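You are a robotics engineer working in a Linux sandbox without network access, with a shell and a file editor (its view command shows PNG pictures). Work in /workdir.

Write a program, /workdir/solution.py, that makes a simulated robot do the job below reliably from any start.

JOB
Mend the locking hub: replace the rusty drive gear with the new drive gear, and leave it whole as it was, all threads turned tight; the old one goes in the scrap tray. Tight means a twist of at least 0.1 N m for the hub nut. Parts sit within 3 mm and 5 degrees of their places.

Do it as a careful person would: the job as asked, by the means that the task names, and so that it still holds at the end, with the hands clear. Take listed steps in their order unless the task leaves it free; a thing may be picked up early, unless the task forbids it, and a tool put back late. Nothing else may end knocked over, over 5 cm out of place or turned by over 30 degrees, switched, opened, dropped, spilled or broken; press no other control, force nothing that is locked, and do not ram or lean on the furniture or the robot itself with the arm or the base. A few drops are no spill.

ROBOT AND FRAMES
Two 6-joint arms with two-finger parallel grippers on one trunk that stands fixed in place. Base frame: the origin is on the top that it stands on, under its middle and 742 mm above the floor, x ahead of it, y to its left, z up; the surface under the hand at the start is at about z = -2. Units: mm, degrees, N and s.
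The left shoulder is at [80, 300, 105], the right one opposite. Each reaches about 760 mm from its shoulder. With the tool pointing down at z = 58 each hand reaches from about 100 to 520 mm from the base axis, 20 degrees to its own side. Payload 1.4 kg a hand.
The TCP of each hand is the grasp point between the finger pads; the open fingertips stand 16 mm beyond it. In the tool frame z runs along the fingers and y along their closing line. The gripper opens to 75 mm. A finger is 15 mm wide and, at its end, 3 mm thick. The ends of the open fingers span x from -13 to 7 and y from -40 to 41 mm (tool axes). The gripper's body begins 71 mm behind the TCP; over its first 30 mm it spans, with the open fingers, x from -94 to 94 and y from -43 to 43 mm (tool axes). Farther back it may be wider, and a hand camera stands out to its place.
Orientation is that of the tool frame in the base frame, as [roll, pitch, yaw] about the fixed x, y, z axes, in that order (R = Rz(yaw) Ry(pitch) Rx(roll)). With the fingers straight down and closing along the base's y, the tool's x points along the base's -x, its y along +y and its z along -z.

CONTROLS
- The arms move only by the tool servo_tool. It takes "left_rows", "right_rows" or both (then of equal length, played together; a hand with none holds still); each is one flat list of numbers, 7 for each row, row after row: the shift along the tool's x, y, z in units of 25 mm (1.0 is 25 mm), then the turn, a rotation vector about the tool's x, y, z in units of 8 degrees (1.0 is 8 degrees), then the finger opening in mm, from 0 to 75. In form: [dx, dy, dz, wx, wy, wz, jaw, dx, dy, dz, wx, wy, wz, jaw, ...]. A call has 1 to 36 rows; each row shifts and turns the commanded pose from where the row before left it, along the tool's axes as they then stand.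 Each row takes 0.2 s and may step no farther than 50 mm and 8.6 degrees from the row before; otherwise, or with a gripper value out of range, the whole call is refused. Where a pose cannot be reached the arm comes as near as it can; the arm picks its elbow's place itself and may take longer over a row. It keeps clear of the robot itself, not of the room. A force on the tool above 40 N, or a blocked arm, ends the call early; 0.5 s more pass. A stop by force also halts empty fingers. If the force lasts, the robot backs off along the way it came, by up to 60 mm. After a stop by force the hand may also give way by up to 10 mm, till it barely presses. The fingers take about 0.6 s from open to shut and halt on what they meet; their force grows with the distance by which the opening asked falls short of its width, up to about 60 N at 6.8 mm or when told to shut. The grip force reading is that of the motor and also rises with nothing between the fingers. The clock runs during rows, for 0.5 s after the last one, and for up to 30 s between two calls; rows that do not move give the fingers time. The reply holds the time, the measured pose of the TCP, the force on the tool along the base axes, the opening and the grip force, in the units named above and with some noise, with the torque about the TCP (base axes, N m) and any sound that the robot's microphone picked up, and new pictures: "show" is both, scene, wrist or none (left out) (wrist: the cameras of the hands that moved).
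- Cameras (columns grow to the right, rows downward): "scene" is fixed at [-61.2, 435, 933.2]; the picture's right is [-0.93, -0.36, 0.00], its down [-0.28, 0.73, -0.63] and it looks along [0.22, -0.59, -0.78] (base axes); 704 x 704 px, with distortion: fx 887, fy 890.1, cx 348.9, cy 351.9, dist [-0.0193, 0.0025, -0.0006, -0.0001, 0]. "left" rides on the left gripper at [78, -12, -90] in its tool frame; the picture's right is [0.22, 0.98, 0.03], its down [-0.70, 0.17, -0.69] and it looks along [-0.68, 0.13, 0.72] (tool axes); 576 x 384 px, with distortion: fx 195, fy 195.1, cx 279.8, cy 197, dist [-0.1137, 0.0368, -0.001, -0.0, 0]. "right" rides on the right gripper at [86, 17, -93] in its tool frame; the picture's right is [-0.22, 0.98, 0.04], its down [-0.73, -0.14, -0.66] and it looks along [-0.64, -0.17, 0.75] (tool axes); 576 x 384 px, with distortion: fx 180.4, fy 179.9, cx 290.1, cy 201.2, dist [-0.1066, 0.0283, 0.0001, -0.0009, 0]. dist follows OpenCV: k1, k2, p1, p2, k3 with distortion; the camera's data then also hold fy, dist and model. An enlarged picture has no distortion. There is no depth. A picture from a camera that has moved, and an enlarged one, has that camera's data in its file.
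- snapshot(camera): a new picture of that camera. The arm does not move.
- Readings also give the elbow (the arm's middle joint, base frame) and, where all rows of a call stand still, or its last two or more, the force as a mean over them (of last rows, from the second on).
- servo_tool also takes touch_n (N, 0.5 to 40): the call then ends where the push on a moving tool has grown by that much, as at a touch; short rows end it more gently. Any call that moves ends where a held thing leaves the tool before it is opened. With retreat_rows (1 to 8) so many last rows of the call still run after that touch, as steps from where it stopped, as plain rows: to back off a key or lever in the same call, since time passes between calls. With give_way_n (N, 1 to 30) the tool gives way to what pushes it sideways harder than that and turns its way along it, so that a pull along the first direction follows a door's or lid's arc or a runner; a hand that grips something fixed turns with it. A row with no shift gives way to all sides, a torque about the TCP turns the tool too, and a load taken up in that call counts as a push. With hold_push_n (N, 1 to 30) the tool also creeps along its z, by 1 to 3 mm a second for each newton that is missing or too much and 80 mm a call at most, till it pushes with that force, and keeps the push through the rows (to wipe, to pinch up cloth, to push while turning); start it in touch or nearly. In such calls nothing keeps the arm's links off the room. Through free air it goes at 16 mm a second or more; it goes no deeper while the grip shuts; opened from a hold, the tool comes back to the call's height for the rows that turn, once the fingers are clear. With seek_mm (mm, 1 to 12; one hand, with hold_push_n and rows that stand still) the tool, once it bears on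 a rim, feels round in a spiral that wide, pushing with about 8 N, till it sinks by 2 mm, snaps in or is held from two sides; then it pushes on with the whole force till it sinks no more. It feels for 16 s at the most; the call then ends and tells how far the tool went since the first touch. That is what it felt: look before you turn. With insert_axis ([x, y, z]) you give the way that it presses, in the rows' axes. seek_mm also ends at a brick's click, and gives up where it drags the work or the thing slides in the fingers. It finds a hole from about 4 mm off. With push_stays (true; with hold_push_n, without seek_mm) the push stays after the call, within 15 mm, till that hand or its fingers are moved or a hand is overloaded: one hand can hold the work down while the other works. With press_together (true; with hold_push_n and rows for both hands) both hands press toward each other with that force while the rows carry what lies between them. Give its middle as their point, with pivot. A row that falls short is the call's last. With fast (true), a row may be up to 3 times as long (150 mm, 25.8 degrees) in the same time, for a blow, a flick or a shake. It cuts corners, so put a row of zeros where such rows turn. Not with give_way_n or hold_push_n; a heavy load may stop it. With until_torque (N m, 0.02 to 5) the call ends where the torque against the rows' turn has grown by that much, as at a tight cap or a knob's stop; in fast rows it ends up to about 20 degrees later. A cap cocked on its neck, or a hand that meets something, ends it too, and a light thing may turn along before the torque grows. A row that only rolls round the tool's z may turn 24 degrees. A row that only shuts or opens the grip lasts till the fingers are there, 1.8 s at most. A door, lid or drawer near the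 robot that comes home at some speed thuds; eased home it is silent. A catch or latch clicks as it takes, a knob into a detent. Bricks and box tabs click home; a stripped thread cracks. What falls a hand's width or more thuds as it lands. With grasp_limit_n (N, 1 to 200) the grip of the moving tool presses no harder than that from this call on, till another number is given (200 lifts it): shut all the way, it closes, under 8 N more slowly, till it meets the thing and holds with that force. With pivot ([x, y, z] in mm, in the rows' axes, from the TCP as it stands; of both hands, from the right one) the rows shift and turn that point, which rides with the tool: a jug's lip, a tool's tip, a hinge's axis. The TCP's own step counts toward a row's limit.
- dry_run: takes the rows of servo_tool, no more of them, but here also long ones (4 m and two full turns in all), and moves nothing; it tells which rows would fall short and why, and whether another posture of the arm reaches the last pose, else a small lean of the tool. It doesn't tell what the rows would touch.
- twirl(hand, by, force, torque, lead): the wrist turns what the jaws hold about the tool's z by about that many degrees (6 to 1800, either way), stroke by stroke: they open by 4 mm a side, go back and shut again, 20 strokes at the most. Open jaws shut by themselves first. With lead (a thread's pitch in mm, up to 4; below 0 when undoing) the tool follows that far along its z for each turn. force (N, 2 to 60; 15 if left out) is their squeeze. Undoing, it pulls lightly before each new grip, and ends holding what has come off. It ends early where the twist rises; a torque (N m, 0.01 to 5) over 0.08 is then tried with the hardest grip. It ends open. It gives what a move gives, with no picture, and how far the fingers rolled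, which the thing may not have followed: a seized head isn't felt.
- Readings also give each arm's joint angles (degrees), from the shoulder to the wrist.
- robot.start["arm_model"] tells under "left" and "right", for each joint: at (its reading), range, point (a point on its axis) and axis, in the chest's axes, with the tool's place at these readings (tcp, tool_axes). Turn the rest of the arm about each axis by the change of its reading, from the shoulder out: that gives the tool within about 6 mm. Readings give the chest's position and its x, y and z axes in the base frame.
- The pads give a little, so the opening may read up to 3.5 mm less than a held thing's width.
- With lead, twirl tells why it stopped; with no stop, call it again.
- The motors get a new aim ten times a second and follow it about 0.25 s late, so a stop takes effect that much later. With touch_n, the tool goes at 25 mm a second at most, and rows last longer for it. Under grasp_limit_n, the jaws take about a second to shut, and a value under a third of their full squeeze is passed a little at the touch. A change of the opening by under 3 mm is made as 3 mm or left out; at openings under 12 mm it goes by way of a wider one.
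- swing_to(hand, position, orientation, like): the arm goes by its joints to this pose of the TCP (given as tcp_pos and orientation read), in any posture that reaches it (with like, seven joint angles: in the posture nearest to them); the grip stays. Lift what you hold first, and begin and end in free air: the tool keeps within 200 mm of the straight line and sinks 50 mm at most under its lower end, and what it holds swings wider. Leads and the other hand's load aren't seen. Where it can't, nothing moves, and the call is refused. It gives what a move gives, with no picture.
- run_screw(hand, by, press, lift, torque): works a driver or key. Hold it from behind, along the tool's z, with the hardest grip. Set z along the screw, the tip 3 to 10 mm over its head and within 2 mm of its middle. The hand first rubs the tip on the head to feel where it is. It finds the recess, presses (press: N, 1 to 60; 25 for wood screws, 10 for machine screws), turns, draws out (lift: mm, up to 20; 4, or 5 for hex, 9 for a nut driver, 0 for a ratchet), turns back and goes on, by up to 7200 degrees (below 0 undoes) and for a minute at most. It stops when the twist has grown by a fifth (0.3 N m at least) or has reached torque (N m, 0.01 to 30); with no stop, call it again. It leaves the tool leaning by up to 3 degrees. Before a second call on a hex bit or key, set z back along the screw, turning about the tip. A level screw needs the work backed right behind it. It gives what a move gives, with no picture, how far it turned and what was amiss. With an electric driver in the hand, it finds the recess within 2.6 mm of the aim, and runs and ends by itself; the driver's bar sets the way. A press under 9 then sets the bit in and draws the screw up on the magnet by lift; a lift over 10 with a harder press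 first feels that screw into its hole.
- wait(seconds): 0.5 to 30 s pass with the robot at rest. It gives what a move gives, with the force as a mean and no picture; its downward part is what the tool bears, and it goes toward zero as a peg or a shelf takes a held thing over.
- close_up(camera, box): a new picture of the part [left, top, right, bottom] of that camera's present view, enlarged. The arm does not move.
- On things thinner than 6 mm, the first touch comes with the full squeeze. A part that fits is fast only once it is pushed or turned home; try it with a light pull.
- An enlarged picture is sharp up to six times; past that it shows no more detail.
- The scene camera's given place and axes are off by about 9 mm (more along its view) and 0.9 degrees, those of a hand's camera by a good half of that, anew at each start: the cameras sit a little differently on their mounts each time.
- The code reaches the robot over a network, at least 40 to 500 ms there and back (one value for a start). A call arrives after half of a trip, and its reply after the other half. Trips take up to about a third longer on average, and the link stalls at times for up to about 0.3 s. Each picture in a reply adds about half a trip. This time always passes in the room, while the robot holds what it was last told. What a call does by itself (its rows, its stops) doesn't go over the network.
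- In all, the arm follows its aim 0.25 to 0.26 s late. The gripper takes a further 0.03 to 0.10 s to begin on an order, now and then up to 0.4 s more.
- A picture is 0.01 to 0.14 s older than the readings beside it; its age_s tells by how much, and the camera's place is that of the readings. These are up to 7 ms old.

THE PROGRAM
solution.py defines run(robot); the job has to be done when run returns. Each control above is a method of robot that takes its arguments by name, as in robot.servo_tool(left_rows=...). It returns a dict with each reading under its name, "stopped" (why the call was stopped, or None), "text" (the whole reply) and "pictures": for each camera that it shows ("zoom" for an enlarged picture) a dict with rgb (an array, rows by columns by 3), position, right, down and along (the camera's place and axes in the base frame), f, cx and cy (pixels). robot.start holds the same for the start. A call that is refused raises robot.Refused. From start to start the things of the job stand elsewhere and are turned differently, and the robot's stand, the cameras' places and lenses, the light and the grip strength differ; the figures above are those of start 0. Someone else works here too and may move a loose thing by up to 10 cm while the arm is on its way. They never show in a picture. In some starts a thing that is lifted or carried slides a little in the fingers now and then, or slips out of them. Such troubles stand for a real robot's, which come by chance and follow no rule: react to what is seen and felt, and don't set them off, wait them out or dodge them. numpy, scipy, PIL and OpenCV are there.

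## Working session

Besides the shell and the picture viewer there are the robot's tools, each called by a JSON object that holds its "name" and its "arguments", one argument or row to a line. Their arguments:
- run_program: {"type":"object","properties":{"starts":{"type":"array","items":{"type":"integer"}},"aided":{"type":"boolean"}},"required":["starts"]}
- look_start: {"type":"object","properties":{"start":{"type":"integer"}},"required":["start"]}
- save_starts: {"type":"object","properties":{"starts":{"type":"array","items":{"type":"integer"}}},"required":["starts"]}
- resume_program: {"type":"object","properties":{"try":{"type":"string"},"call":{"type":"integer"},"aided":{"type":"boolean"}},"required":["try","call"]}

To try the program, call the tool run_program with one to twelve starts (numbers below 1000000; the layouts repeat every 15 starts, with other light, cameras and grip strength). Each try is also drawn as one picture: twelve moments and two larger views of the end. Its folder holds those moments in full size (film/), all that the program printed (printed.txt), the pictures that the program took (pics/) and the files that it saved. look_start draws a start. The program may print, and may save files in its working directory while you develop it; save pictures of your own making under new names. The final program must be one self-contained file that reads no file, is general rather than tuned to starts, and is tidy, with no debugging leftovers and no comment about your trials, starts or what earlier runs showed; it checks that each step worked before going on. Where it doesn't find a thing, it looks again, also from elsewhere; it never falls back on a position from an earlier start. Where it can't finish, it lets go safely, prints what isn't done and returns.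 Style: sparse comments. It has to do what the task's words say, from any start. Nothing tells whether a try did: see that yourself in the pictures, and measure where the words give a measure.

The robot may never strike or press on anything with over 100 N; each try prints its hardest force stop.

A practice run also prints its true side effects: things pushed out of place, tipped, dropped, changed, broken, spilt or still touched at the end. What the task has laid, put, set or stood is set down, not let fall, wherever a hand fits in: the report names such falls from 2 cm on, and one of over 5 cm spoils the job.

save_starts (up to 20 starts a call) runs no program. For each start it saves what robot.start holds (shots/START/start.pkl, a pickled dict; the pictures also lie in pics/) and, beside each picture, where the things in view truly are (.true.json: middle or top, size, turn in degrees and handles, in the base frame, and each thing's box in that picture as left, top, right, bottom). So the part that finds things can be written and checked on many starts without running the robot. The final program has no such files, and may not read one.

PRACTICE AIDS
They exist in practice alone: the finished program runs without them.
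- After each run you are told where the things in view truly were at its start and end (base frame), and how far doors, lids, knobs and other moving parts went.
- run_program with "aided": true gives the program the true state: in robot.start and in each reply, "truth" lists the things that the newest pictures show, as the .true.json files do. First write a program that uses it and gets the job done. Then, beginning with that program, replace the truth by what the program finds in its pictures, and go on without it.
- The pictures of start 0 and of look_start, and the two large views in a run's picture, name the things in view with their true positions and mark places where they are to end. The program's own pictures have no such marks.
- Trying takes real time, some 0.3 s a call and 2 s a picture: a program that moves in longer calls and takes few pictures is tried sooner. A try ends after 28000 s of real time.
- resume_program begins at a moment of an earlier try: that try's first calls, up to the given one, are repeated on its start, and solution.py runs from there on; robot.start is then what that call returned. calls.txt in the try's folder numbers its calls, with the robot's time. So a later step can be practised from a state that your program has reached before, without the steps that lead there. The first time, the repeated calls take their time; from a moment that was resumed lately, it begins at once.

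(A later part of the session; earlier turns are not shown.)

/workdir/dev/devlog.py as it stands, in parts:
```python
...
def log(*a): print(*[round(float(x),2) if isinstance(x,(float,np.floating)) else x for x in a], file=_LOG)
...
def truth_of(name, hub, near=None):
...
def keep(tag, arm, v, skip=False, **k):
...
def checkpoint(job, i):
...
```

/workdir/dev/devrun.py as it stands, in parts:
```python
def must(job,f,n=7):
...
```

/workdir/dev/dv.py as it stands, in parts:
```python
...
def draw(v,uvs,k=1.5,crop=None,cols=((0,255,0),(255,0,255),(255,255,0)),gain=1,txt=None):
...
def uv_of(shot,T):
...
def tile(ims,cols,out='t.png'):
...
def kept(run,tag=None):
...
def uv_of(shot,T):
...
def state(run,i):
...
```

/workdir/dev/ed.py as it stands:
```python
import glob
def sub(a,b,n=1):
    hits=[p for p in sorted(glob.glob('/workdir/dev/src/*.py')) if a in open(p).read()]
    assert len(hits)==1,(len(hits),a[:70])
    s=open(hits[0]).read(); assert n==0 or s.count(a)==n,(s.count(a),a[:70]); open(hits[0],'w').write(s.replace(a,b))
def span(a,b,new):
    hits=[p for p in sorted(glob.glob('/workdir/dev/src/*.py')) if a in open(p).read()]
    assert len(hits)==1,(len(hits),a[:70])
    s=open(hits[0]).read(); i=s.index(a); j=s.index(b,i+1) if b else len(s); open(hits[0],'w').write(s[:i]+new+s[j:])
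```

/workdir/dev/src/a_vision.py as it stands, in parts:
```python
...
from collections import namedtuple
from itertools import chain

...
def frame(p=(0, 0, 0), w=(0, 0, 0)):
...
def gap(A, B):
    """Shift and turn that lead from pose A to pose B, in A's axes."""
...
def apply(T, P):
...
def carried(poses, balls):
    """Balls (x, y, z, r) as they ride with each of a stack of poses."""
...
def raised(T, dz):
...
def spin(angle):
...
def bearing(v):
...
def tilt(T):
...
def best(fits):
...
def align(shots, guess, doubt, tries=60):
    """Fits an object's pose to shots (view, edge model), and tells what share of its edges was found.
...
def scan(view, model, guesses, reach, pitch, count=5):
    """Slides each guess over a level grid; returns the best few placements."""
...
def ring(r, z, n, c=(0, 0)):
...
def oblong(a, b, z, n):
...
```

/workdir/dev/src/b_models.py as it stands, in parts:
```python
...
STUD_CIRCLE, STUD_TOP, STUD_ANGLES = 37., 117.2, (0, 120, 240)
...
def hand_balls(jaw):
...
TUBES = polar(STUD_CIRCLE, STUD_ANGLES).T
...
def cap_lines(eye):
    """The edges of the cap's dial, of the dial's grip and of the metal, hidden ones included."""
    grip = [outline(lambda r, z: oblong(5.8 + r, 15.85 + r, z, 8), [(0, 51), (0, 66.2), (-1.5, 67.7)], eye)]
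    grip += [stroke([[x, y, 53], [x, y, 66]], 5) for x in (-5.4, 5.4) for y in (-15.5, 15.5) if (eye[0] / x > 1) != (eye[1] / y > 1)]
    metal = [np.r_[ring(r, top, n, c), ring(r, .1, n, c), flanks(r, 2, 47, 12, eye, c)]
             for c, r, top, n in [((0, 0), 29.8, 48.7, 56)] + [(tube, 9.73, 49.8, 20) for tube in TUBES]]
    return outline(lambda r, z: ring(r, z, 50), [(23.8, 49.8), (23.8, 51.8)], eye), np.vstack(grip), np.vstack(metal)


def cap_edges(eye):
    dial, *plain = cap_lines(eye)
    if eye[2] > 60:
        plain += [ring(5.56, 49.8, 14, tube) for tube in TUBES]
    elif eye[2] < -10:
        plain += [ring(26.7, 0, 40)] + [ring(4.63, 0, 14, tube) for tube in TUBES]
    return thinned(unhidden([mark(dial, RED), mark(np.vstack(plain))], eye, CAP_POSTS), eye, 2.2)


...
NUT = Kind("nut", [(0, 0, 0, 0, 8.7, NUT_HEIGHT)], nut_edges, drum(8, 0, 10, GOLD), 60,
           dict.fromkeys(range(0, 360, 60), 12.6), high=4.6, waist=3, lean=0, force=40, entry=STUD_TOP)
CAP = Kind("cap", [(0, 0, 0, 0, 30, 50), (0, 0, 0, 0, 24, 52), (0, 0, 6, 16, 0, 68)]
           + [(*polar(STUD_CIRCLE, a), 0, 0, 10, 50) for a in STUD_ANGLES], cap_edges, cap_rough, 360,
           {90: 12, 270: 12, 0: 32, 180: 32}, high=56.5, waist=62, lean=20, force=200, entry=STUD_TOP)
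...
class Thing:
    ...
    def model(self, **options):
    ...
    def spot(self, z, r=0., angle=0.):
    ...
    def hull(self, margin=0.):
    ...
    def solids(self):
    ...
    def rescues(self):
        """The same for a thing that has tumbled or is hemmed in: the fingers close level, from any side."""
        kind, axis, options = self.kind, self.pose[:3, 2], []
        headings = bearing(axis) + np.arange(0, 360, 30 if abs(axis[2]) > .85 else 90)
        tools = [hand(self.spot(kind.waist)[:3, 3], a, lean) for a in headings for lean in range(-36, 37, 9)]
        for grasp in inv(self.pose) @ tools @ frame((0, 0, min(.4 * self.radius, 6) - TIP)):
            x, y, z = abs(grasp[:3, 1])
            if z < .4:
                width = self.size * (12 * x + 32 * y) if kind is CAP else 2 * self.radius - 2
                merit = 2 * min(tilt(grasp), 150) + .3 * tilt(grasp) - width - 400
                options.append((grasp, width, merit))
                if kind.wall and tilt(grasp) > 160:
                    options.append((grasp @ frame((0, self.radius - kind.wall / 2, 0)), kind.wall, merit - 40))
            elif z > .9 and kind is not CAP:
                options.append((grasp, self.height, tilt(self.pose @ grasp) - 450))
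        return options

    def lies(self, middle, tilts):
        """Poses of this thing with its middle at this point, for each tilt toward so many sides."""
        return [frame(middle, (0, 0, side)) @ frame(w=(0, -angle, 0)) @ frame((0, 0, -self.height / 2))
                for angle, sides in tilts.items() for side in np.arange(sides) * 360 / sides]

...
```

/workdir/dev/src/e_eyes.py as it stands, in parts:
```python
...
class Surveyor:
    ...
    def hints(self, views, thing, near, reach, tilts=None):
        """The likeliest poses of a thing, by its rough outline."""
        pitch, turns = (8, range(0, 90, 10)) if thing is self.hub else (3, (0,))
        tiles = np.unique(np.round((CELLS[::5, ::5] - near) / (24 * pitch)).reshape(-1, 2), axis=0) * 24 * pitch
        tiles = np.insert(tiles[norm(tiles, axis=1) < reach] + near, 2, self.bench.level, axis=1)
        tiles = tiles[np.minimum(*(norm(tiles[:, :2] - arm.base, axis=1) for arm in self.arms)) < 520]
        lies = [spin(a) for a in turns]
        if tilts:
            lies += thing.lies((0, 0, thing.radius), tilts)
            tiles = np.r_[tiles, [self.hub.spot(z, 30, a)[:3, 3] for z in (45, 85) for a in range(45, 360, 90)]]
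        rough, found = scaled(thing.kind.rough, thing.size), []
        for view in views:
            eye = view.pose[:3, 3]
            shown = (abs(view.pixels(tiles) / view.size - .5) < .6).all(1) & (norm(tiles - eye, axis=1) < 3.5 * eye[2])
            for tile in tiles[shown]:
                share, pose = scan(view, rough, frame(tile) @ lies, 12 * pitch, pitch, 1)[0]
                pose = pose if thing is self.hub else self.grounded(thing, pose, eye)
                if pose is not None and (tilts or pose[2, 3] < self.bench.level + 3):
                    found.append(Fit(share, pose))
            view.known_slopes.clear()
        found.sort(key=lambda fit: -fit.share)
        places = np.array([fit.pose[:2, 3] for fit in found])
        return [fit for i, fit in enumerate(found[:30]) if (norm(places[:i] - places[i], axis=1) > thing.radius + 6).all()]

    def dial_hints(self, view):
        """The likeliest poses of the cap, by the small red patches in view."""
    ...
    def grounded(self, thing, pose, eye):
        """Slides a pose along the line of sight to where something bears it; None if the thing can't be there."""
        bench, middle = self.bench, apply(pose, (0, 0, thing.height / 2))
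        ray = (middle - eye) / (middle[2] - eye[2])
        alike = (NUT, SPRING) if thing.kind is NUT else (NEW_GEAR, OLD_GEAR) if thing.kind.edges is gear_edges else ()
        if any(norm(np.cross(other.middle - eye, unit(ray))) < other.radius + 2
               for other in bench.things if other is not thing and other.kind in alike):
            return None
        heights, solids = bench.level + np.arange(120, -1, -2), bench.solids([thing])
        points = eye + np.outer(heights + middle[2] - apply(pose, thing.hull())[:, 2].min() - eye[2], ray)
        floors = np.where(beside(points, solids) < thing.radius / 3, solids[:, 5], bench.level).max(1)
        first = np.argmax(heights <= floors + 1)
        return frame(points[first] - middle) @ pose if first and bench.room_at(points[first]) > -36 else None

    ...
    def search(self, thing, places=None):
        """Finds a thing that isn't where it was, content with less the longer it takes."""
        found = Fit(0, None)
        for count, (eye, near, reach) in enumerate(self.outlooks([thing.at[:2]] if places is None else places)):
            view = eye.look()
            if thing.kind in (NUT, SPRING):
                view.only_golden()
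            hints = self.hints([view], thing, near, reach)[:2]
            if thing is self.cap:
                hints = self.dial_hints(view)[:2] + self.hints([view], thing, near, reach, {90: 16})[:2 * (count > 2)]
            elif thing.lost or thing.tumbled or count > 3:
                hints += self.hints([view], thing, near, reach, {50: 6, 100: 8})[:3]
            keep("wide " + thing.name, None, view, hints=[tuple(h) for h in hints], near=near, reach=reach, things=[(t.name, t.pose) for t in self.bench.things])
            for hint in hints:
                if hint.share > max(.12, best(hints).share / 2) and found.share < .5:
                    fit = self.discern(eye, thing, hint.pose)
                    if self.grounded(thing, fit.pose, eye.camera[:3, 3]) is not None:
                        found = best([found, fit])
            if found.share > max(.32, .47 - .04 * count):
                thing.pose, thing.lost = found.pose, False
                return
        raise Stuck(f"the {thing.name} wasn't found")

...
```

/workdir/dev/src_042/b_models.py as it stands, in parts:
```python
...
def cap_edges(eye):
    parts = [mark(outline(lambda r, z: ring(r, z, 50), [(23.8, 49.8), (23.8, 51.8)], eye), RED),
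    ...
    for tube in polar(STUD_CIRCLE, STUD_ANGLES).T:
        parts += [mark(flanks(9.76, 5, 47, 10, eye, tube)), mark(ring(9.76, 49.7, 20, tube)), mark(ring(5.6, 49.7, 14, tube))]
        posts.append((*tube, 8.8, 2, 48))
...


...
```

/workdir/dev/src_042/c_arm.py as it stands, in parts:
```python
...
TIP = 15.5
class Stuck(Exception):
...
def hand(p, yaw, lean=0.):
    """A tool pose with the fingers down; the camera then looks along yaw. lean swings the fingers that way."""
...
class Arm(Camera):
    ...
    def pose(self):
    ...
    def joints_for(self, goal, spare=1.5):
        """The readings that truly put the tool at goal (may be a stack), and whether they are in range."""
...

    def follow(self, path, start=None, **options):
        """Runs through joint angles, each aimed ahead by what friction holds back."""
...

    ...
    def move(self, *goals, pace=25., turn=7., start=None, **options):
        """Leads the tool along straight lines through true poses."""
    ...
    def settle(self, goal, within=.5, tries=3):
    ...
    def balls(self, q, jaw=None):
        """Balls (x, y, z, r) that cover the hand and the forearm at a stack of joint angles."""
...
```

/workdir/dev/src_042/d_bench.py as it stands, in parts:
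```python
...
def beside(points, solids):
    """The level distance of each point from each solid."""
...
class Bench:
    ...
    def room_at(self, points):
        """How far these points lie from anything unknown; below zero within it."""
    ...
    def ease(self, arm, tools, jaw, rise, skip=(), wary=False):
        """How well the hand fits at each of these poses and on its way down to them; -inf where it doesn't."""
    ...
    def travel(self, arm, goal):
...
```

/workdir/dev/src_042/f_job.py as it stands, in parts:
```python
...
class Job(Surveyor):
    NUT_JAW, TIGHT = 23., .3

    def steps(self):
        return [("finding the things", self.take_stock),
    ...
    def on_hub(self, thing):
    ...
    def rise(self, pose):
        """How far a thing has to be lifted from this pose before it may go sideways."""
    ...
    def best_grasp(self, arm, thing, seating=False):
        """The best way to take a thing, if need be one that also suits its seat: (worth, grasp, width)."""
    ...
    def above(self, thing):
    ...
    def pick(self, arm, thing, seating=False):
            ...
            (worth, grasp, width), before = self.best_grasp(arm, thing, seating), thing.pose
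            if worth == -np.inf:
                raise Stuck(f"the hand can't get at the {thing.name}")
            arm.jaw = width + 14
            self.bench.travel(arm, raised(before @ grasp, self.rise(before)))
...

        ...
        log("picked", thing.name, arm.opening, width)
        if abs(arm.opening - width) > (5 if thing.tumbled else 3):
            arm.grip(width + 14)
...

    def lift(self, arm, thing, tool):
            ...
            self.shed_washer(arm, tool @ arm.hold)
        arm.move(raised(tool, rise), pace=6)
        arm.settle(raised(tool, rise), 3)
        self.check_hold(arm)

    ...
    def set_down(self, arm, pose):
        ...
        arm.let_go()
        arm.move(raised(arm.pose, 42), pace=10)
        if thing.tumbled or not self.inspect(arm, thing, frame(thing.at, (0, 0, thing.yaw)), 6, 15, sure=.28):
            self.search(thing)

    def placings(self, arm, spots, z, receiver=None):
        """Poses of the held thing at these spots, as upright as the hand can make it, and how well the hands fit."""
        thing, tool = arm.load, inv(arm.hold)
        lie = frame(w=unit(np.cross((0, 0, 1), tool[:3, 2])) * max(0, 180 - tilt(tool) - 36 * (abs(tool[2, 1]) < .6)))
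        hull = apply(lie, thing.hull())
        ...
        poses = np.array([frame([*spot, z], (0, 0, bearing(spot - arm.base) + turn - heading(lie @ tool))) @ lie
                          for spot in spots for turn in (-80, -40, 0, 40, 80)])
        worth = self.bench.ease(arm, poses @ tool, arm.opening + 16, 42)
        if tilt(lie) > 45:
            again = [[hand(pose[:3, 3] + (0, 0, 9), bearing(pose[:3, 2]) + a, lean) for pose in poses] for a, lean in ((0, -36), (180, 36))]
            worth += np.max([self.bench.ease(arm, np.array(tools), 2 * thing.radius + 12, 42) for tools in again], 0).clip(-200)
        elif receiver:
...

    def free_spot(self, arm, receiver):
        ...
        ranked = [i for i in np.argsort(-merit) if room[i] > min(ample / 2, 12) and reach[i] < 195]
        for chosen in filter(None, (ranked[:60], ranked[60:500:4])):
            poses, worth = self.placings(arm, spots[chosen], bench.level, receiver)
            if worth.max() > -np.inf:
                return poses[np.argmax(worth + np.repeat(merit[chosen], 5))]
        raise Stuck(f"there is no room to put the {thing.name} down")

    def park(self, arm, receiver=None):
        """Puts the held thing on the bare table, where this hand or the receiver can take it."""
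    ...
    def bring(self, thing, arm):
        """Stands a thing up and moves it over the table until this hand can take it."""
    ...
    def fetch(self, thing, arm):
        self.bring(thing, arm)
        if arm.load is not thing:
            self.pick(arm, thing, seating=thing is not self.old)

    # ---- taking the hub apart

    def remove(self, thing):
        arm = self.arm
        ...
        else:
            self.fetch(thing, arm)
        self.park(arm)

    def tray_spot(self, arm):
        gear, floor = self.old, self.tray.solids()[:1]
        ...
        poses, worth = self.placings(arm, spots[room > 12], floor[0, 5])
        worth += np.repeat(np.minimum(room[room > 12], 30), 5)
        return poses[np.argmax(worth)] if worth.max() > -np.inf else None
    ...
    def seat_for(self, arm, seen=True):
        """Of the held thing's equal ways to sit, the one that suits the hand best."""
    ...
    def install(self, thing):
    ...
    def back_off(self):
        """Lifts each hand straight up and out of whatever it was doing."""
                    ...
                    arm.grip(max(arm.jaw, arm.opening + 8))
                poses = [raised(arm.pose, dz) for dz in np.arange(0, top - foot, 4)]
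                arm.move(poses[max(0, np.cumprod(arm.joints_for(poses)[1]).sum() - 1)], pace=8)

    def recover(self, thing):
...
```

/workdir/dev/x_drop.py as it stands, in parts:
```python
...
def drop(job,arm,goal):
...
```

View /workdir/dev/t.png

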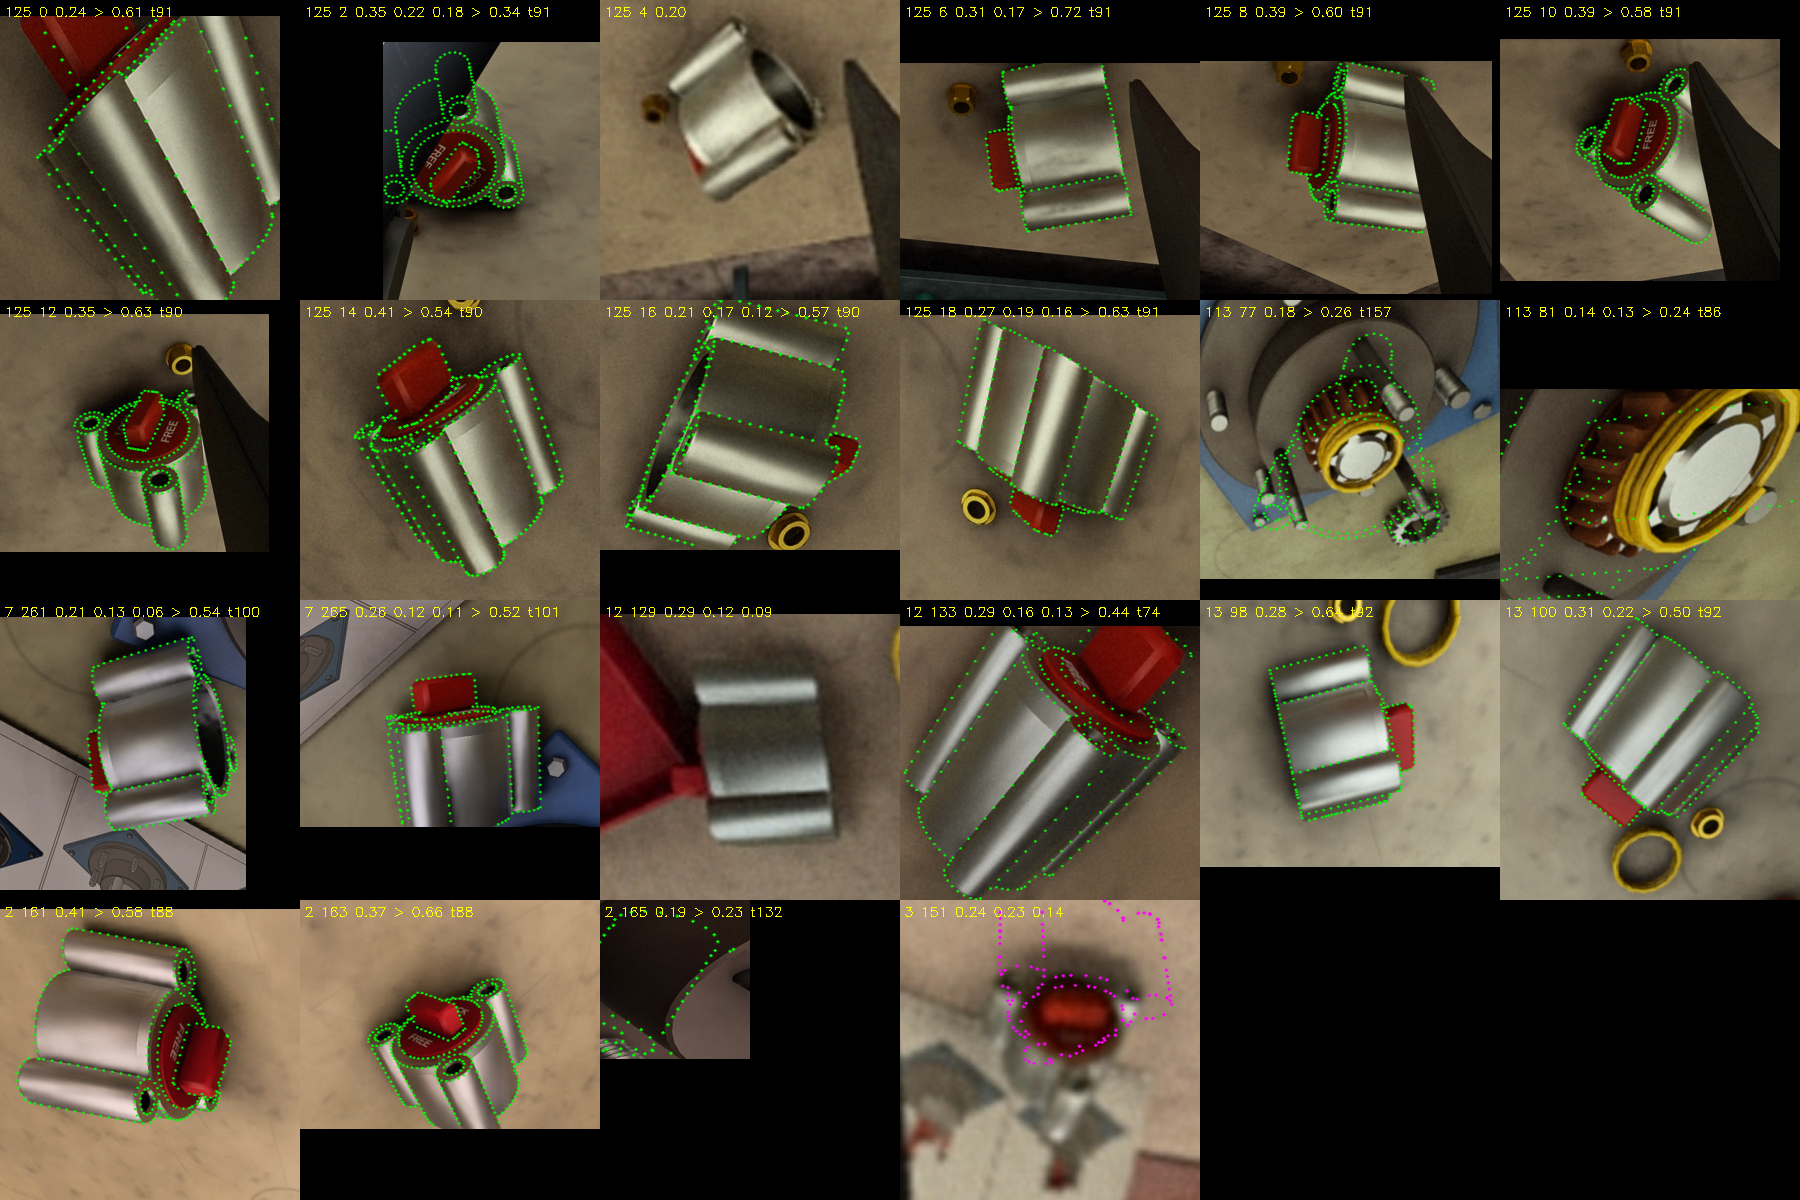

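```bash
cd /workdir/dev; cat > c5.py <<'E'
from dv import *
R=[]
for run in sorted(os.listdir('../runs')):
    if run[:3] not in ('039','043'): continue
    for f in sorted(glob.glob(f'/workdir/runs/{run}/keep/*.pkl'))[:0]: pass
    for k in kept(run,'cap'):
        t=Thing(CAP,k['guess'],k['s']); v=k['v']; m=t.model(); t0=time.time()
        held=v.open.mean()<.9 and norm(apply(inv(k['fit']),v.pose[:3,3]))<200
        doubt=(1,1,1.5,1.5,1.5,2) if tilt(k['guess'])>.05 else (1,1,2,.7,.7,3)
        G=[k['guess']]+[h.pose for h in scan(v,m,[k['guess']@spin(a) for a in (-5,0,5)],4,1)]
        fit=best(align([(v,m)],p,doubt,40) for p in G)
        R.append([k['share'],fit.share,*gap(k['fit'],fit.pose),tilt(k['guess'])>.05,time.time()-t0])
R=np.array(R); print(len(R))
for w in (0,1):
    print(np.percentile(R[R[:,8]==w],[0,5,50,95,100],axis=0))
E
python3 c5.py; grep -h -A1 'inspect cap' ../runs/043*/log.txt | grep 'over seat' | head -9;  grep -h -A1 'inspect cap' ../runs/043*/log.txt | grep 'seated' | head
```

```text
206
[[ 0.52  0.52 -0.37 -1.02 -0.53 -0.56 -0.25 -0.71  0.    0.13]
 [ 0.53  0.53 -0.18 -0.76 -0.38 -0.42 -0.11 -0.45  0.    0.13]
 [ 0.58  0.57 -0.01  0.28 -0.09  0.19  0.01 -0.03  0.    0.18]
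 [ 0.63  0.62  0.12  0.83  0.23  0.5   0.2   0.17  0.    0.2 ]
 [ 0.65  0.66  0.18  0.93  0.24  0.66  0.3   0.3   0.    0.22]]
[[  0.17   0.06  -0.36 -12.14  -0.32  -0.75  -0.39  -1.39   1.     0.12]
 [  0.54   0.54  -0.14  -0.69  -0.19  -0.39  -0.14  -0.96   1.     0.13]
 [  0.59   0.6    0.02   0.18  -0.02   0.06  -0.01  -0.09   1.     0.17]
 [  0.65   0.66   0.24   0.96   0.27   0.78   0.13   0.3    1.     0.2 ]
 [  0.68   0.69   2.16   1.36   4.05   1.05   0.29  62.96   1.     0.22]]
over seat [ 3.71 -5.4  65.41 -1.73 -0.08  0.01] ('T', [130.0, 54.0, 151.0], 82.0, 1)
over seat [-0.98 -0.51 68.29 -0.11 -0.09 -0.06] ('T', [135.0, 50.0, 154.0], 82.0, 0)
over seat [ 1.78 -1.05 65.63 -0.12 -0.26 -0.04] ('T', [132.0, 51.0, 152.0], 82.0, 0)
over seat [-1.74 -6.75 70.21 -1.71  0.59  0.55] ('T', [151.0, -133.0, 163.0], -95.0, 2)
over seat [ 0.18 -0.14 72.5  -0.03  0.17 -0.03] ('T', [153.0, -128.0, 165.0], -95.0, 0)
over seat [-0.99 -0.96 69.22 -0.52  0.21  0.21] ('T', [152.0, -128.0, 162.0], -95.0, 1)
over seat [ 2.83 -8.98 64.89 -2.07 -0.33  0.01] ('T', [95.0, 103.0, 152.0], 81.0, 2)
over seat [ 0.64 -1.08 68.48 -0.25 -0.05 -0.31] ('T', [96.0, 96.0, 155.0], 81.0, 0)
over seat [ 0.34 -0.91 65.06 -0.24 -0.02 -0.07] ('T', [96.0, 96.0, 152.0], 81.0, 0)
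seated [ 0.02 -0.13  0.05 -0.11 -0.11 -0.47] ('T', [134.0, 50.0, 86.0], 82.0, 0)
seated [-0.05 -0.1  -0.13  0.2  -0.03  0.03] ('T', [153.0, -128.0, 92.0], -95.0, 0)
seated [ 0.24 -0.05 -0.12 -0.14 -0.19  0.27] ('T', [96.0, 95.0, 87.0], 82.0, 0)
seated [ 0.04 -0.5   0.03  0.1   0.05  0.04] ('T', [191.0, -66.0, 87.0], -90.0, 0)
seated [-0.36  0.1  -0.17  0.23 -0.   -0.19] ('T', [189.0, -122.0, 76.0], -87.0, 0)
seated [-0.32  0.3   0.   -0.06  0.1  -0.09] ('T', [199.0, 137.0, 77.0], -99.0, 0)
seated [ 0.06  0.3  -0.42  0.03  0.02 -0.34] ('T', [176.0, -166.0, 81.0], -92.0, 0)
seated [-0.11 -0.12 -0.04  0.14  0.05  0.49] ('T', [191.0, -122.0, 84.0], -86.0, 0)
```

```bash
cd /workdir/dev; cat > c6.py <<'E'
from dv import *
ims=[];R=[]
for run in sorted(os.listdir('../runs')):
    if run[:3] not in ('039','043'): continue
    K=kept(run,'cap')
    if len(K)<8: continue
    for k in (K[0],K[-1]):
        t=Thing(CAP,k['guess'],k['s']); v=k['v']; m=t.model()
        G=[k['guess']]+[h.pose for h in scan(v,m,[k['guess']@spin(a) for a in (-5,0,5)],4,1)]
        fit=best(align([(v,m)],p,(1,1,2,.7,.7,3),40) for p in G)
        eye=apply(inv(k['guess']),v.pose[:3,3]); R.append([np.sign(eye[0]),*gap(k['guess'],k['fit']),*gap(k['guess'],fit.pose),*eye])
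        if len(ims)<6 and k is K[0]: ims.append(draw(v,[uv_of((v,m),fit.pose)],k=1.1))
R=np.array(R)
for sg in (1,-1):
    X=R[np.sign(R[:,-2])==sg]; print(len(X)); print(X.mean(0)); print(X.std(0))
tile(ims,3)
E
python3 c6.py
```

```text
6
[ -1.    -0.23   0.08  -0.07   0.04   0.04  -0.05  -0.26  -0.61  -0.36  -0.37   0.14  -0.13 -19.24 114.66 173.8 ]
[ 0.    0.23  0.23  0.16  0.11  0.04  0.04  0.23  0.24  0.2   0.03  0.05  0.05  2.97  5.95 22.  ]
26
[  -0.31    0.02    0.08   -0.18    0.04    0.      0.03   -0.01    0.62   -0.34    0.38    0.04   -0.06   -6.41 -112.33  178.84]
[ 0.95  0.13  0.41  0.22  0.13  0.11  0.23  0.16  0.39  0.22  0.17  0.15  0.29 15.89  6.48 23.1 ]
```

View /workdir/dev/t.png

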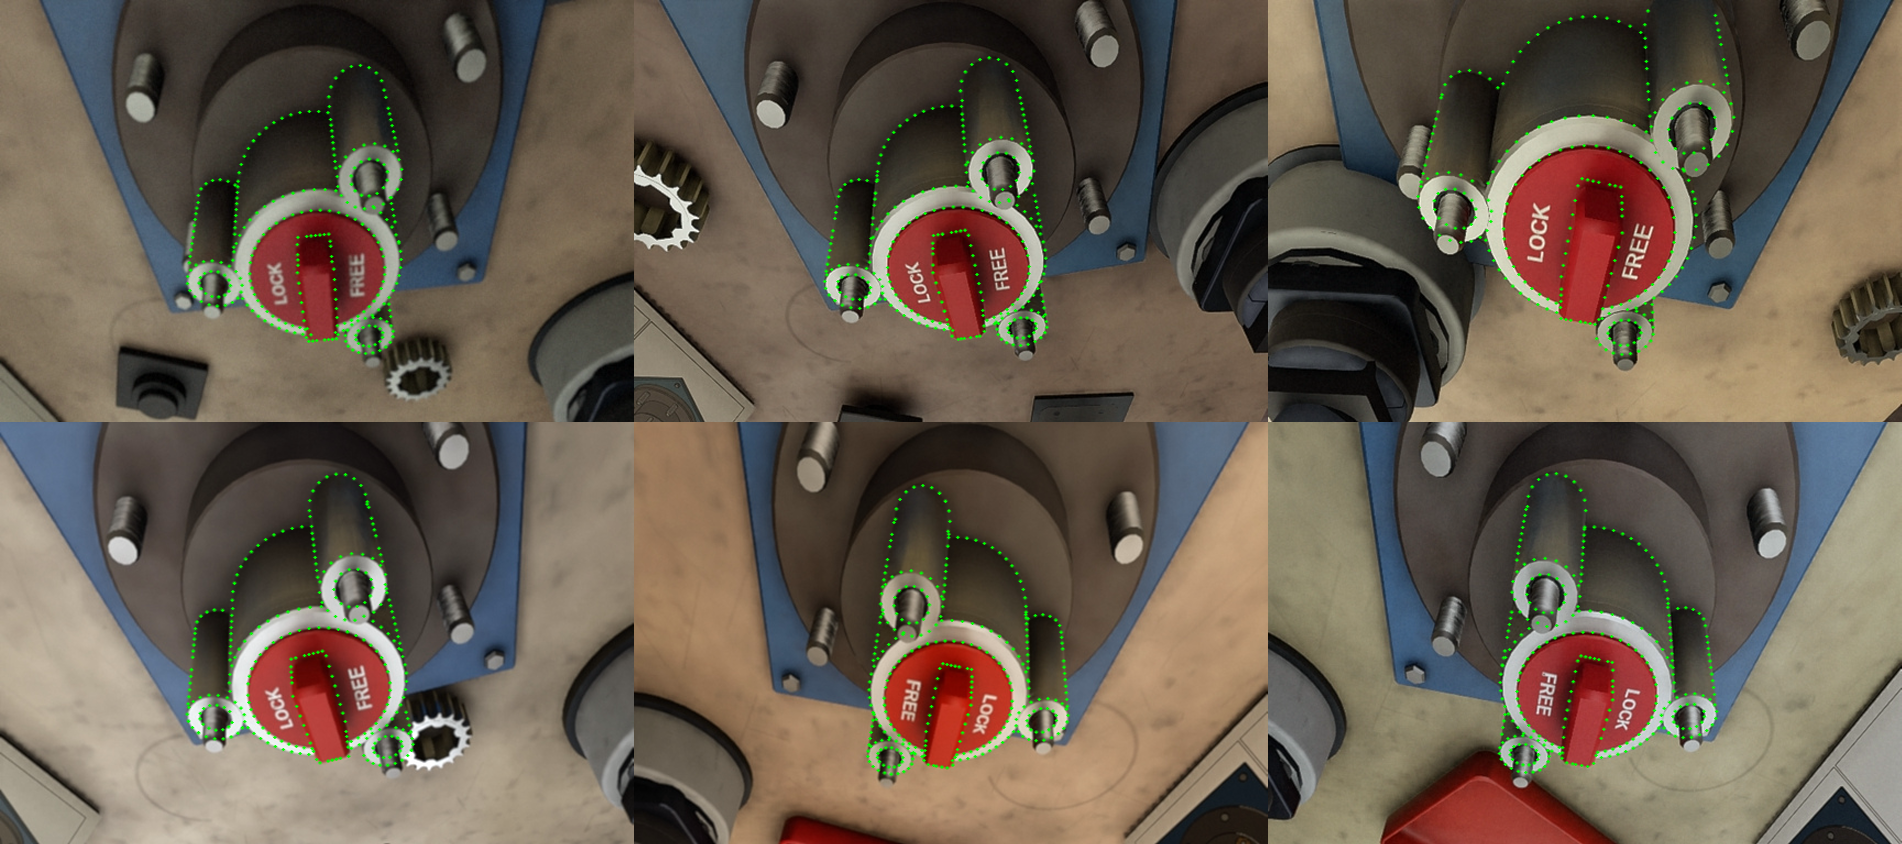

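```bash
cd /workdir/dev; python3 - <<'E'
from ed import *
sub("ring(r, .1, n, c), flanks","ring(r, 1. if eye[2] > 60 else .1, n, c), flanks")
sub("((0, 0), 29.8, 48.7, 56)] + [(tube, 9.73, 49.8, 20)","((0, 0), 29.7, 48.7, 56)] + [(tube, 9.76, 49.7, 20)")
sub("ring(5.56, 49.8, 14, tube)","ring(5.6, 49.7, 14, tube)")
sub("oblong(5.8 + r, 15.85 + r, z, 8)","oblong(5.9 + r, 15.95 + r, z, 8)")
sub("bench.room_at(points[first]) > -36 else None","bench.room_at(points[first]) > -max(36, 1.5 * thing.radius) else None")
sub("hints = self.dial_hints(view)[:2] + self.hints([view], thing, near, reach, {90: 16})[:2 * (count > 2)]\n            elif thing.lost or thing.tumbled or count > 3:\n","XXX\n")
span("            hints = self.hints([view], thing, near, reach)[:2]\n","            keep(\"wide",'''            if thing is self.cap:
                hints = self.dial_hints(view)[:3] + (self.hints([view], thing, near, reach, {90: 16})[:2] if count > 2 else [])
            else:
                hints = self.hints([view], thing, near, reach)[:2]
                if thing.lost or thing.tumbled or count > 3:
                    hints += self.hints([view], thing, near, reach, {50: 6, 100: 8})[:3]
''')
sub("lies += thing.lies((0, 0, thing.radius), tilts)","lies += thing.lies((0, 0, min(thing.radius, 30)), tilts)")
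sub('''        kind, axis, options = self.kind, self.pose[:3, 2], []
        headings = bearing(axis) + np.arange(0, 360, 30 if abs(axis[2]) > .85 else 90)
        tools = [hand(self.spot(kind.waist)[:3, 3], a, lean) for a in headings for lean in range(-36, 37, 9)]
        for grasp in inv(self.pose) @ tools @ frame((0, 0, min(.4 * self.radius, 6) - TIP)):
''','''        kind, axis, options = self.kind, self.pose[:3, 2], []
        headings = bearing(axis) + np.arange(0, 360, 30 if abs(axis[2]) > .85 else 90)
        tools = [hand((0, 0, 0), a, lean) for a in headings for lean in range(-36, 37, 9)]
        around = lambda spot, depth: inv(self.pose) @ frame(spot[:3, 3]) @ tools @ frame((0, 0, depth - TIP))
        if kind is CAP and axis[2] < .75:
            grasps = np.vstack([around(self.spot(z, STUD_CIRCLE, a), 3) for z in (6, 24) for a in STUD_ANGLES])
            return [(grasp, 19.5 * self.size, 2.3 * tilt(grasp) + apply(grasp, (0, 0, TIP))[2] - 100 * abs(grasp[2, 1]) - 450)
                    for grasp in grasps if abs(grasp[2, 1]) < .3 and self.clears(grasp, 19.5 * self.size)]
        for grasp in around(self.spot(kind.waist), min(.4 * self.radius, 6)):
''')
sub('''    def lies(self, middle, tilts):''','''    def clears(self, grasp, jaw):
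        """Whether the fingers keep clear of this thing's main body."""
        balls, (r, top) = carried(grasp[None], hand_balls(jaw))[0], self.shape[0, 4:]
        return (np.maximum(norm(balls[:, :2], axis=1) - r, abs(balls[:, 2] - top / 2) - top / 2) > balls[:, 3]).all()

    def lies(self, middle, tilts):''')
E
python3 c6.py; cat > c7.py <<'E'
from dv import *
j=state('043_start125',5); b=j.bench; arm=j.arm; cap=j.cap
for tl,sp in ((90,0),(90,3),(75,0),(100,0),(90,25),(90,60),(50,0),(50,60),(125,0),(158,0),(158,60),(180,10)):
  out=[]
  for p in cap.lies((290,-250,40),{tl:6}):
    p=p@spin(sp); cap.pose=raised(p,b.level-apply(p,cap.hull())[:,2].min()); b.things=[t for t in b.things if t.kind is not NUT]
    t0=time.time(); R=cap.rescues()
    if not R: out.append('none'); continue
    w,g,wd=j.best_grasp(arm,cap)
    arm.load,arm.hold,arm.opening=cap,inv(g),wd
    try: pose=j.free_spot(arm,arm); s=f'{tilt(pose):.0f}'
    except Stuck: s='X'
    arm.load=None
    out.append(f'{len(R)}:{w:.0f}/{tilt(g):.0f}/z{apply(g,(0,0,TIP))[2]:.0f}>{s}')
  print(tl,sp,*out,round(time.time()-t0,1))
E
python3 c7.py
```

```text
6
[ -1.    -0.23   0.08  -0.07   0.04   0.04  -0.05  -0.2    0.07   0.01  -0.05  -0.02  -0.11 -19.24 114.66 173.8 ]
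[ 0.    0.23  0.23  0.16  0.11  0.04  0.04  0.3   0.27  0.2   0.02  0.08  0.08  2.97  5.95 22.  ]
26
[  -0.31    0.02    0.08   -0.18    0.04    0.      0.03    0.01    0.08   -0.09    0.1    -0.      0.04   -6.41 -112.33  178.84]
[ 0.95  0.13  0.41  0.22  0.13  0.11  0.23  0.14  0.38  0.19  0.08  0.11  0.29 15.89  6.48 23.1 ]
90 0 36:-126/117/z22>27 36:-99/126/z21>18 36:-115/117/z22>27 36:-158/99/z23>45 36:-135/108/z22>36 36:-132/126/z4>18 0.6
90 3 36:-128/117/z22>27 36:-100/126/z21>18 36:-111/126/z4>18 36:-158/99/z23>45 36:-136/108/z22>36 36:-130/126/z4>18 0.6
75 0 36:-87/132/z21>12 36:-65/141/z21>3 36:-81/141/z3>3 36:-122/114/z22>30 36:-101/123/z21>21 36:-89/141/z3>3 0.7
100 0 36:-149/107/z22>37 36:-122/116/z22>28 36:-137/107/z22>37 36:-181/89/z23>55 36:-158/98/z23>46 36:-161/116/z4>28 0.6
90 25 8:-177/90/z23>X 8:-173/90/z23>X 8:-154/99/z23>45 8:-158/99/z23>45 8:-156/99/z23>45 8:-155/99/z23>45 0.4
90 60 none none none none none none 0.0
50 0 30:-19/166/z20>0 30:-6/166/z20>0 30:-25/157/z20>0 30:-64/139/z21>5 30:-63/139/z21>5 30:-20/166/z20>0 0.7
50 60 2:-inf/166/z3>0 2:-12/166/z20>0 2:-38/166/z20>0 2:-inf/166/z3>0 2:-inf/166/z3>0 2:-inf/166/z3>0 0.5
125 0 34:-215/82/z24>X 34:-177/91/z23>53 34:-192/82/z24>62 34:-250/64/z24>80 34:-215/73/z24>71 34:-233/73/z24>71 0.4
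158 0 26:-297/40/z25>104 26:-249/58/z25>86 26:-273/49/z25>95 26:-337/22/z26>122 26:-292/40/z25>104 26:-312/49/z8>X 0.9
158 60 10:-328/31/z8>113 10:-324/31/z8>113 10:-331/31/z8>113 10:-inf/14/z9>130 10:-347/14/z26>130 10:-325/31/z8>113 0.5
180 10 33:-328/27/z26>117 33:-298/36/z26>108 33:-328/27/z26>117 33:-298/36/z26>108 33:-328/27/z26>117 33:-298/36/z26>108 0.5
```

```bash
cd /workdir/dev; python3 - <<'E'
from ed import *
sub('''        around = lambda spot, depth: inv(self.pose) @ frame(spot[:3, 3]) @ tools @ frame((0, 0, depth - TIP))
        if kind is CAP and axis[2] < .75:
            grasps = np.vstack([around(self.spot(z, STUD_CIRCLE, a), 3) for z in (6, 24) for a in STUD_ANGLES])
            return [(grasp, 19.5 * self.size, 2.3 * tilt(grasp) + apply(grasp, (0, 0, TIP))[2] - 100 * abs(grasp[2, 1]) - 450)
                    for grasp in grasps if abs(grasp[2, 1]) < .3 and self.clears(grasp, 19.5 * self.size)]
        for grasp in around(self.spot(kind.waist), min(.4 * self.radius, 6)):
''','''        if kind is CAP and axis[2] < .75:
            return list(self.tube_grasps(tools))
        for grasp in frame((0, 0, kind.waist * self.size)) @ tools @ frame((0, 0, min(.4 * self.radius, 6) - TIP)):
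''')
sub("        tools = [hand((0, 0, 0), a, lean) for a in headings","        tools = inv(self.pose) @ [hand(self.at, a, lean) for a in headings")
span("    def clears(self","    def lies(self",'''    def tube_grasps(self, tools):
        """Ways to take the cap by one of its tubes, with the fingers clear of its body."""
        (r, top), width = self.shape[0, 4:], 2 * self.shape[-1, 4]
        fingers = hand_balls(width)[:, :3]
        for tube, z, roll in product(TUBES, (6, 24), (0, -18, 18, -36, 36)):
            for grasp in frame(self.size * np.r_[tube, z], (0, 0, roll)) @ tools @ frame((0, 0, 3 - TIP)):
                P, skew = apply(grasp, fingers), abs(grasp[2, 1])
                if skew < .3 and np.maximum(norm(P[:, :2], axis=1) - r, abs(P[:, 2] - top / 2) - top / 2).min() > 1:
                    yield grasp, width, 2.3 * tilt(grasp) + z - abs(roll) - 100 * skew - abs(tube @ grasp[:2, 1]) - 450

''')
sub("from itertools import chain","from itertools import chain, product")
sub("    def placings(self, arm, spots, z, receiver=None):","    def placings(self, arm, spots, z, receiver=None, lean=36):")
sub("180 - tilt(tool) - 36 * (abs","180 - tilt(tool) - lean * (abs")
sub("for spot in spots for turn in (-80, -40, 0, 40, 80)])","for spot in spots for turn in self.TURNS])")
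sub("    NUT_JAW, TIGHT = 23., .3\n","    NUT_JAW, TIGHT = 23., .3\n    TURNS = (-108, -80, -40, 0, 40, 80, 108)\n")
sub('''        for chosen in filter(None, (ranked[:60], ranked[60:500:4])):
            poses, worth = self.placings(arm, spots[chosen], bench.level, receiver)''','''        for lean, chosen in product((36, 18), filter(None, (ranked[:60], ranked[60:500:4]))):
            poses, worth = self.placings(arm, spots[chosen], bench.level, receiver, lean)''')
sub("np.repeat(merit[chosen], 5)","np.repeat(merit[chosen], len(self.TURNS))")
sub("np.repeat(np.minimum(room[room > 12], 30), 5)","np.repeat(np.minimum(room[room > 12], 30), len(self.TURNS))")
sub("        if tilt(lie) > 45:\n","        if tilt(lie) > 40:\n")
sub("self.bench.ease(arm, np.array(tools), 2 * thing.radius + 12, 42)","self.bench.ease(arm, np.array(tools), 50, 42)")
sub("again = [[hand(pose[:3, 3] + (0, 0, 9), bearing","again = [[hand(pose[:3, 3] + (0, 0, 9 + 35 * (thing is self.cap)), bearing")
sub('''            if worth == -np.inf:
                raise Stuck(f"the hand can't get at''','''            if worth == -np.inf:
                thing.lost = not self.on_hub(thing)
                raise Stuck(f"the hand can't get at''')
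sub('''        else:
            self.fetch(thing, arm)
        self.park(arm)
''','''        else:
            self.bring(thing, arm)
            if not arm.load and beside(thing.at, self.bench.solids([thing])).min() > thing.radius + 5:
                return
            self.fetch(thing, arm)
        self.park(arm)
''')
sub('''        arm.move(raised(tool, rise), pace=6)
        arm.settle(raised(tool, rise), 3)
''','''        top = arm.above(tool, rise)
        arm.move(top, pace=6)
        arm.settle(top, 3)
''')
sub('''                poses = [raised(arm.pose, dz) for dz in np.arange(0, top - foot, 4)]
                arm.move(poses[max(0, np.cumprod(arm.joints_for(poses)[1]).sum() - 1)], pace=8)
''','''                arm.move(arm.above(arm.pose, top - foot), pace=8)
''')
sub("        arm.move(raised(arm.pose, 42), pace=10)\n","        arm.move(arm.above(arm.pose, 42), pace=10)\n")
sub('''    def follow(self, path''','''    def above(self, pose, rise):
        """The pose raised by so much, or by as much as the arm can."""
        poses = [raised(pose, dz) for dz in np.linspace(0, rise, 25)]
        return poses[max(0, np.cumprod(self.joints_for(poses, spare=0)[1]).sum() - 1)]

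    def follow(self, path''')
sub("if abs(arm.opening - width) > (5 if thing.tumbled else 3):","if abs(arm.opening - width) > (5 if thing.tumbled else 3.5):")
E
python3 c7.py; cat > x_cap.py <<'E'
def extra(job):
    t=job.cap
    for i in range(4):
        arm=job.arm
        must(job,lambda:job.fetch(t,arm),5); log('FETCHED',t.name)
        seat=raised(job.seat_for(arm)@inv(arm.hold),job.rise(t.seat))
        if i%2: job.bench.travel(arm,seat); seat=raised(job.free_spot(arm,arm)@inv(arm.hold),42)
        drop(job,arm,seat)
        checkpoint(job,100+i)
        job.back_off()
        tr=truth_of('cap',job.hub)
        if tr and tr[1][2]<-100: log('OFF TABLE'); return
    must(job,lambda:job.install(t),5); log('INSTALLED',t.name)
E
./mk None 6 x_drop.py x_cap.py
```

```text
90 0 92:-124/117/z22>27 92:-96/126/z21>18 92:-112/117/z22>27 92:-156/99/z23>45 92:-133/108/z22>36 92:-130/126/z4>18 0.9
90 3 92:-127/117/z22>27 92:-99/126/z21>18 92:-111/126/z4>18 92:-158/99/z23>45 92:-136/108/z22>36 92:-129/126/z21>18 0.9
75 0 84:-84/132/z21>12 84:-62/141/z21>3 84:-78/132/z21>12 84:-119/114/z22>30 84:-98/123/z21>21 84:-86/141/z21>3 0.9
100 0 92:-148/107/z22>37 92:-120/116/z22>28 92:-135/107/z22>37 92:-180/89/z23>55 92:-157/98/z23>46 92:-160/116/z4>28 0.9
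90 25 80:-165/126/z4>18 80:-173/108/z22>36 80:-111/126/z21>18 80:-172/99/z23>45 80:-170/99/z23>45 80:-134/126/z4>18 0.8
90 60 24:-201/99/z23>45 24:-inf/99/z5>45 24:-218/99/z23>45 24:-202/99/z23>45 24:-277/81/z24>63 24:-250/81/z24>63 0.5
50 0 58:-15/166/z20>0 58:-2/166/z20>0 58:-22/157/z20>0 58:-61/139/z21>5 58:-60/139/z21>5 58:-16/166/z20>0 0.9
50 60 10:-inf/94/z6>50 10:-9/166/z20>0 10:-34/166/z20>0 10:-228/94/z23>50 10:-inf/94/z6>50 10:-214/94/z23>50 0.5
125 0 66:-214/82/z24>62 66:-176/91/z23>53 66:-192/82/z24>62 66:-250/64/z24>80 66:-215/73/z24>71 66:-233/73/z24>71 0.6
158 0 132:-299/40/z25>104 132:-250/58/z25>86 132:-275/49/z25>95 132:-339/22/z26>122 132:-293/40/z25>104 132:-314/49/z8>95 0.8
158 60 100:-306/56/z25>88 100:-317/47/z25>97 100:-297/56/z25>88 100:-328/47/z25>97 100:-349/14/z26>130 100:-327/31/z8>113 0.6
180 10 174:-316/36/z26>108 174:-306/36/z26>108 174:-316/36/z26>108 174:-306/36/z26>108 174:-316/36/z26>108 174:-306/36/z26>108 0.8
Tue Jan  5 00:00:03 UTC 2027
```

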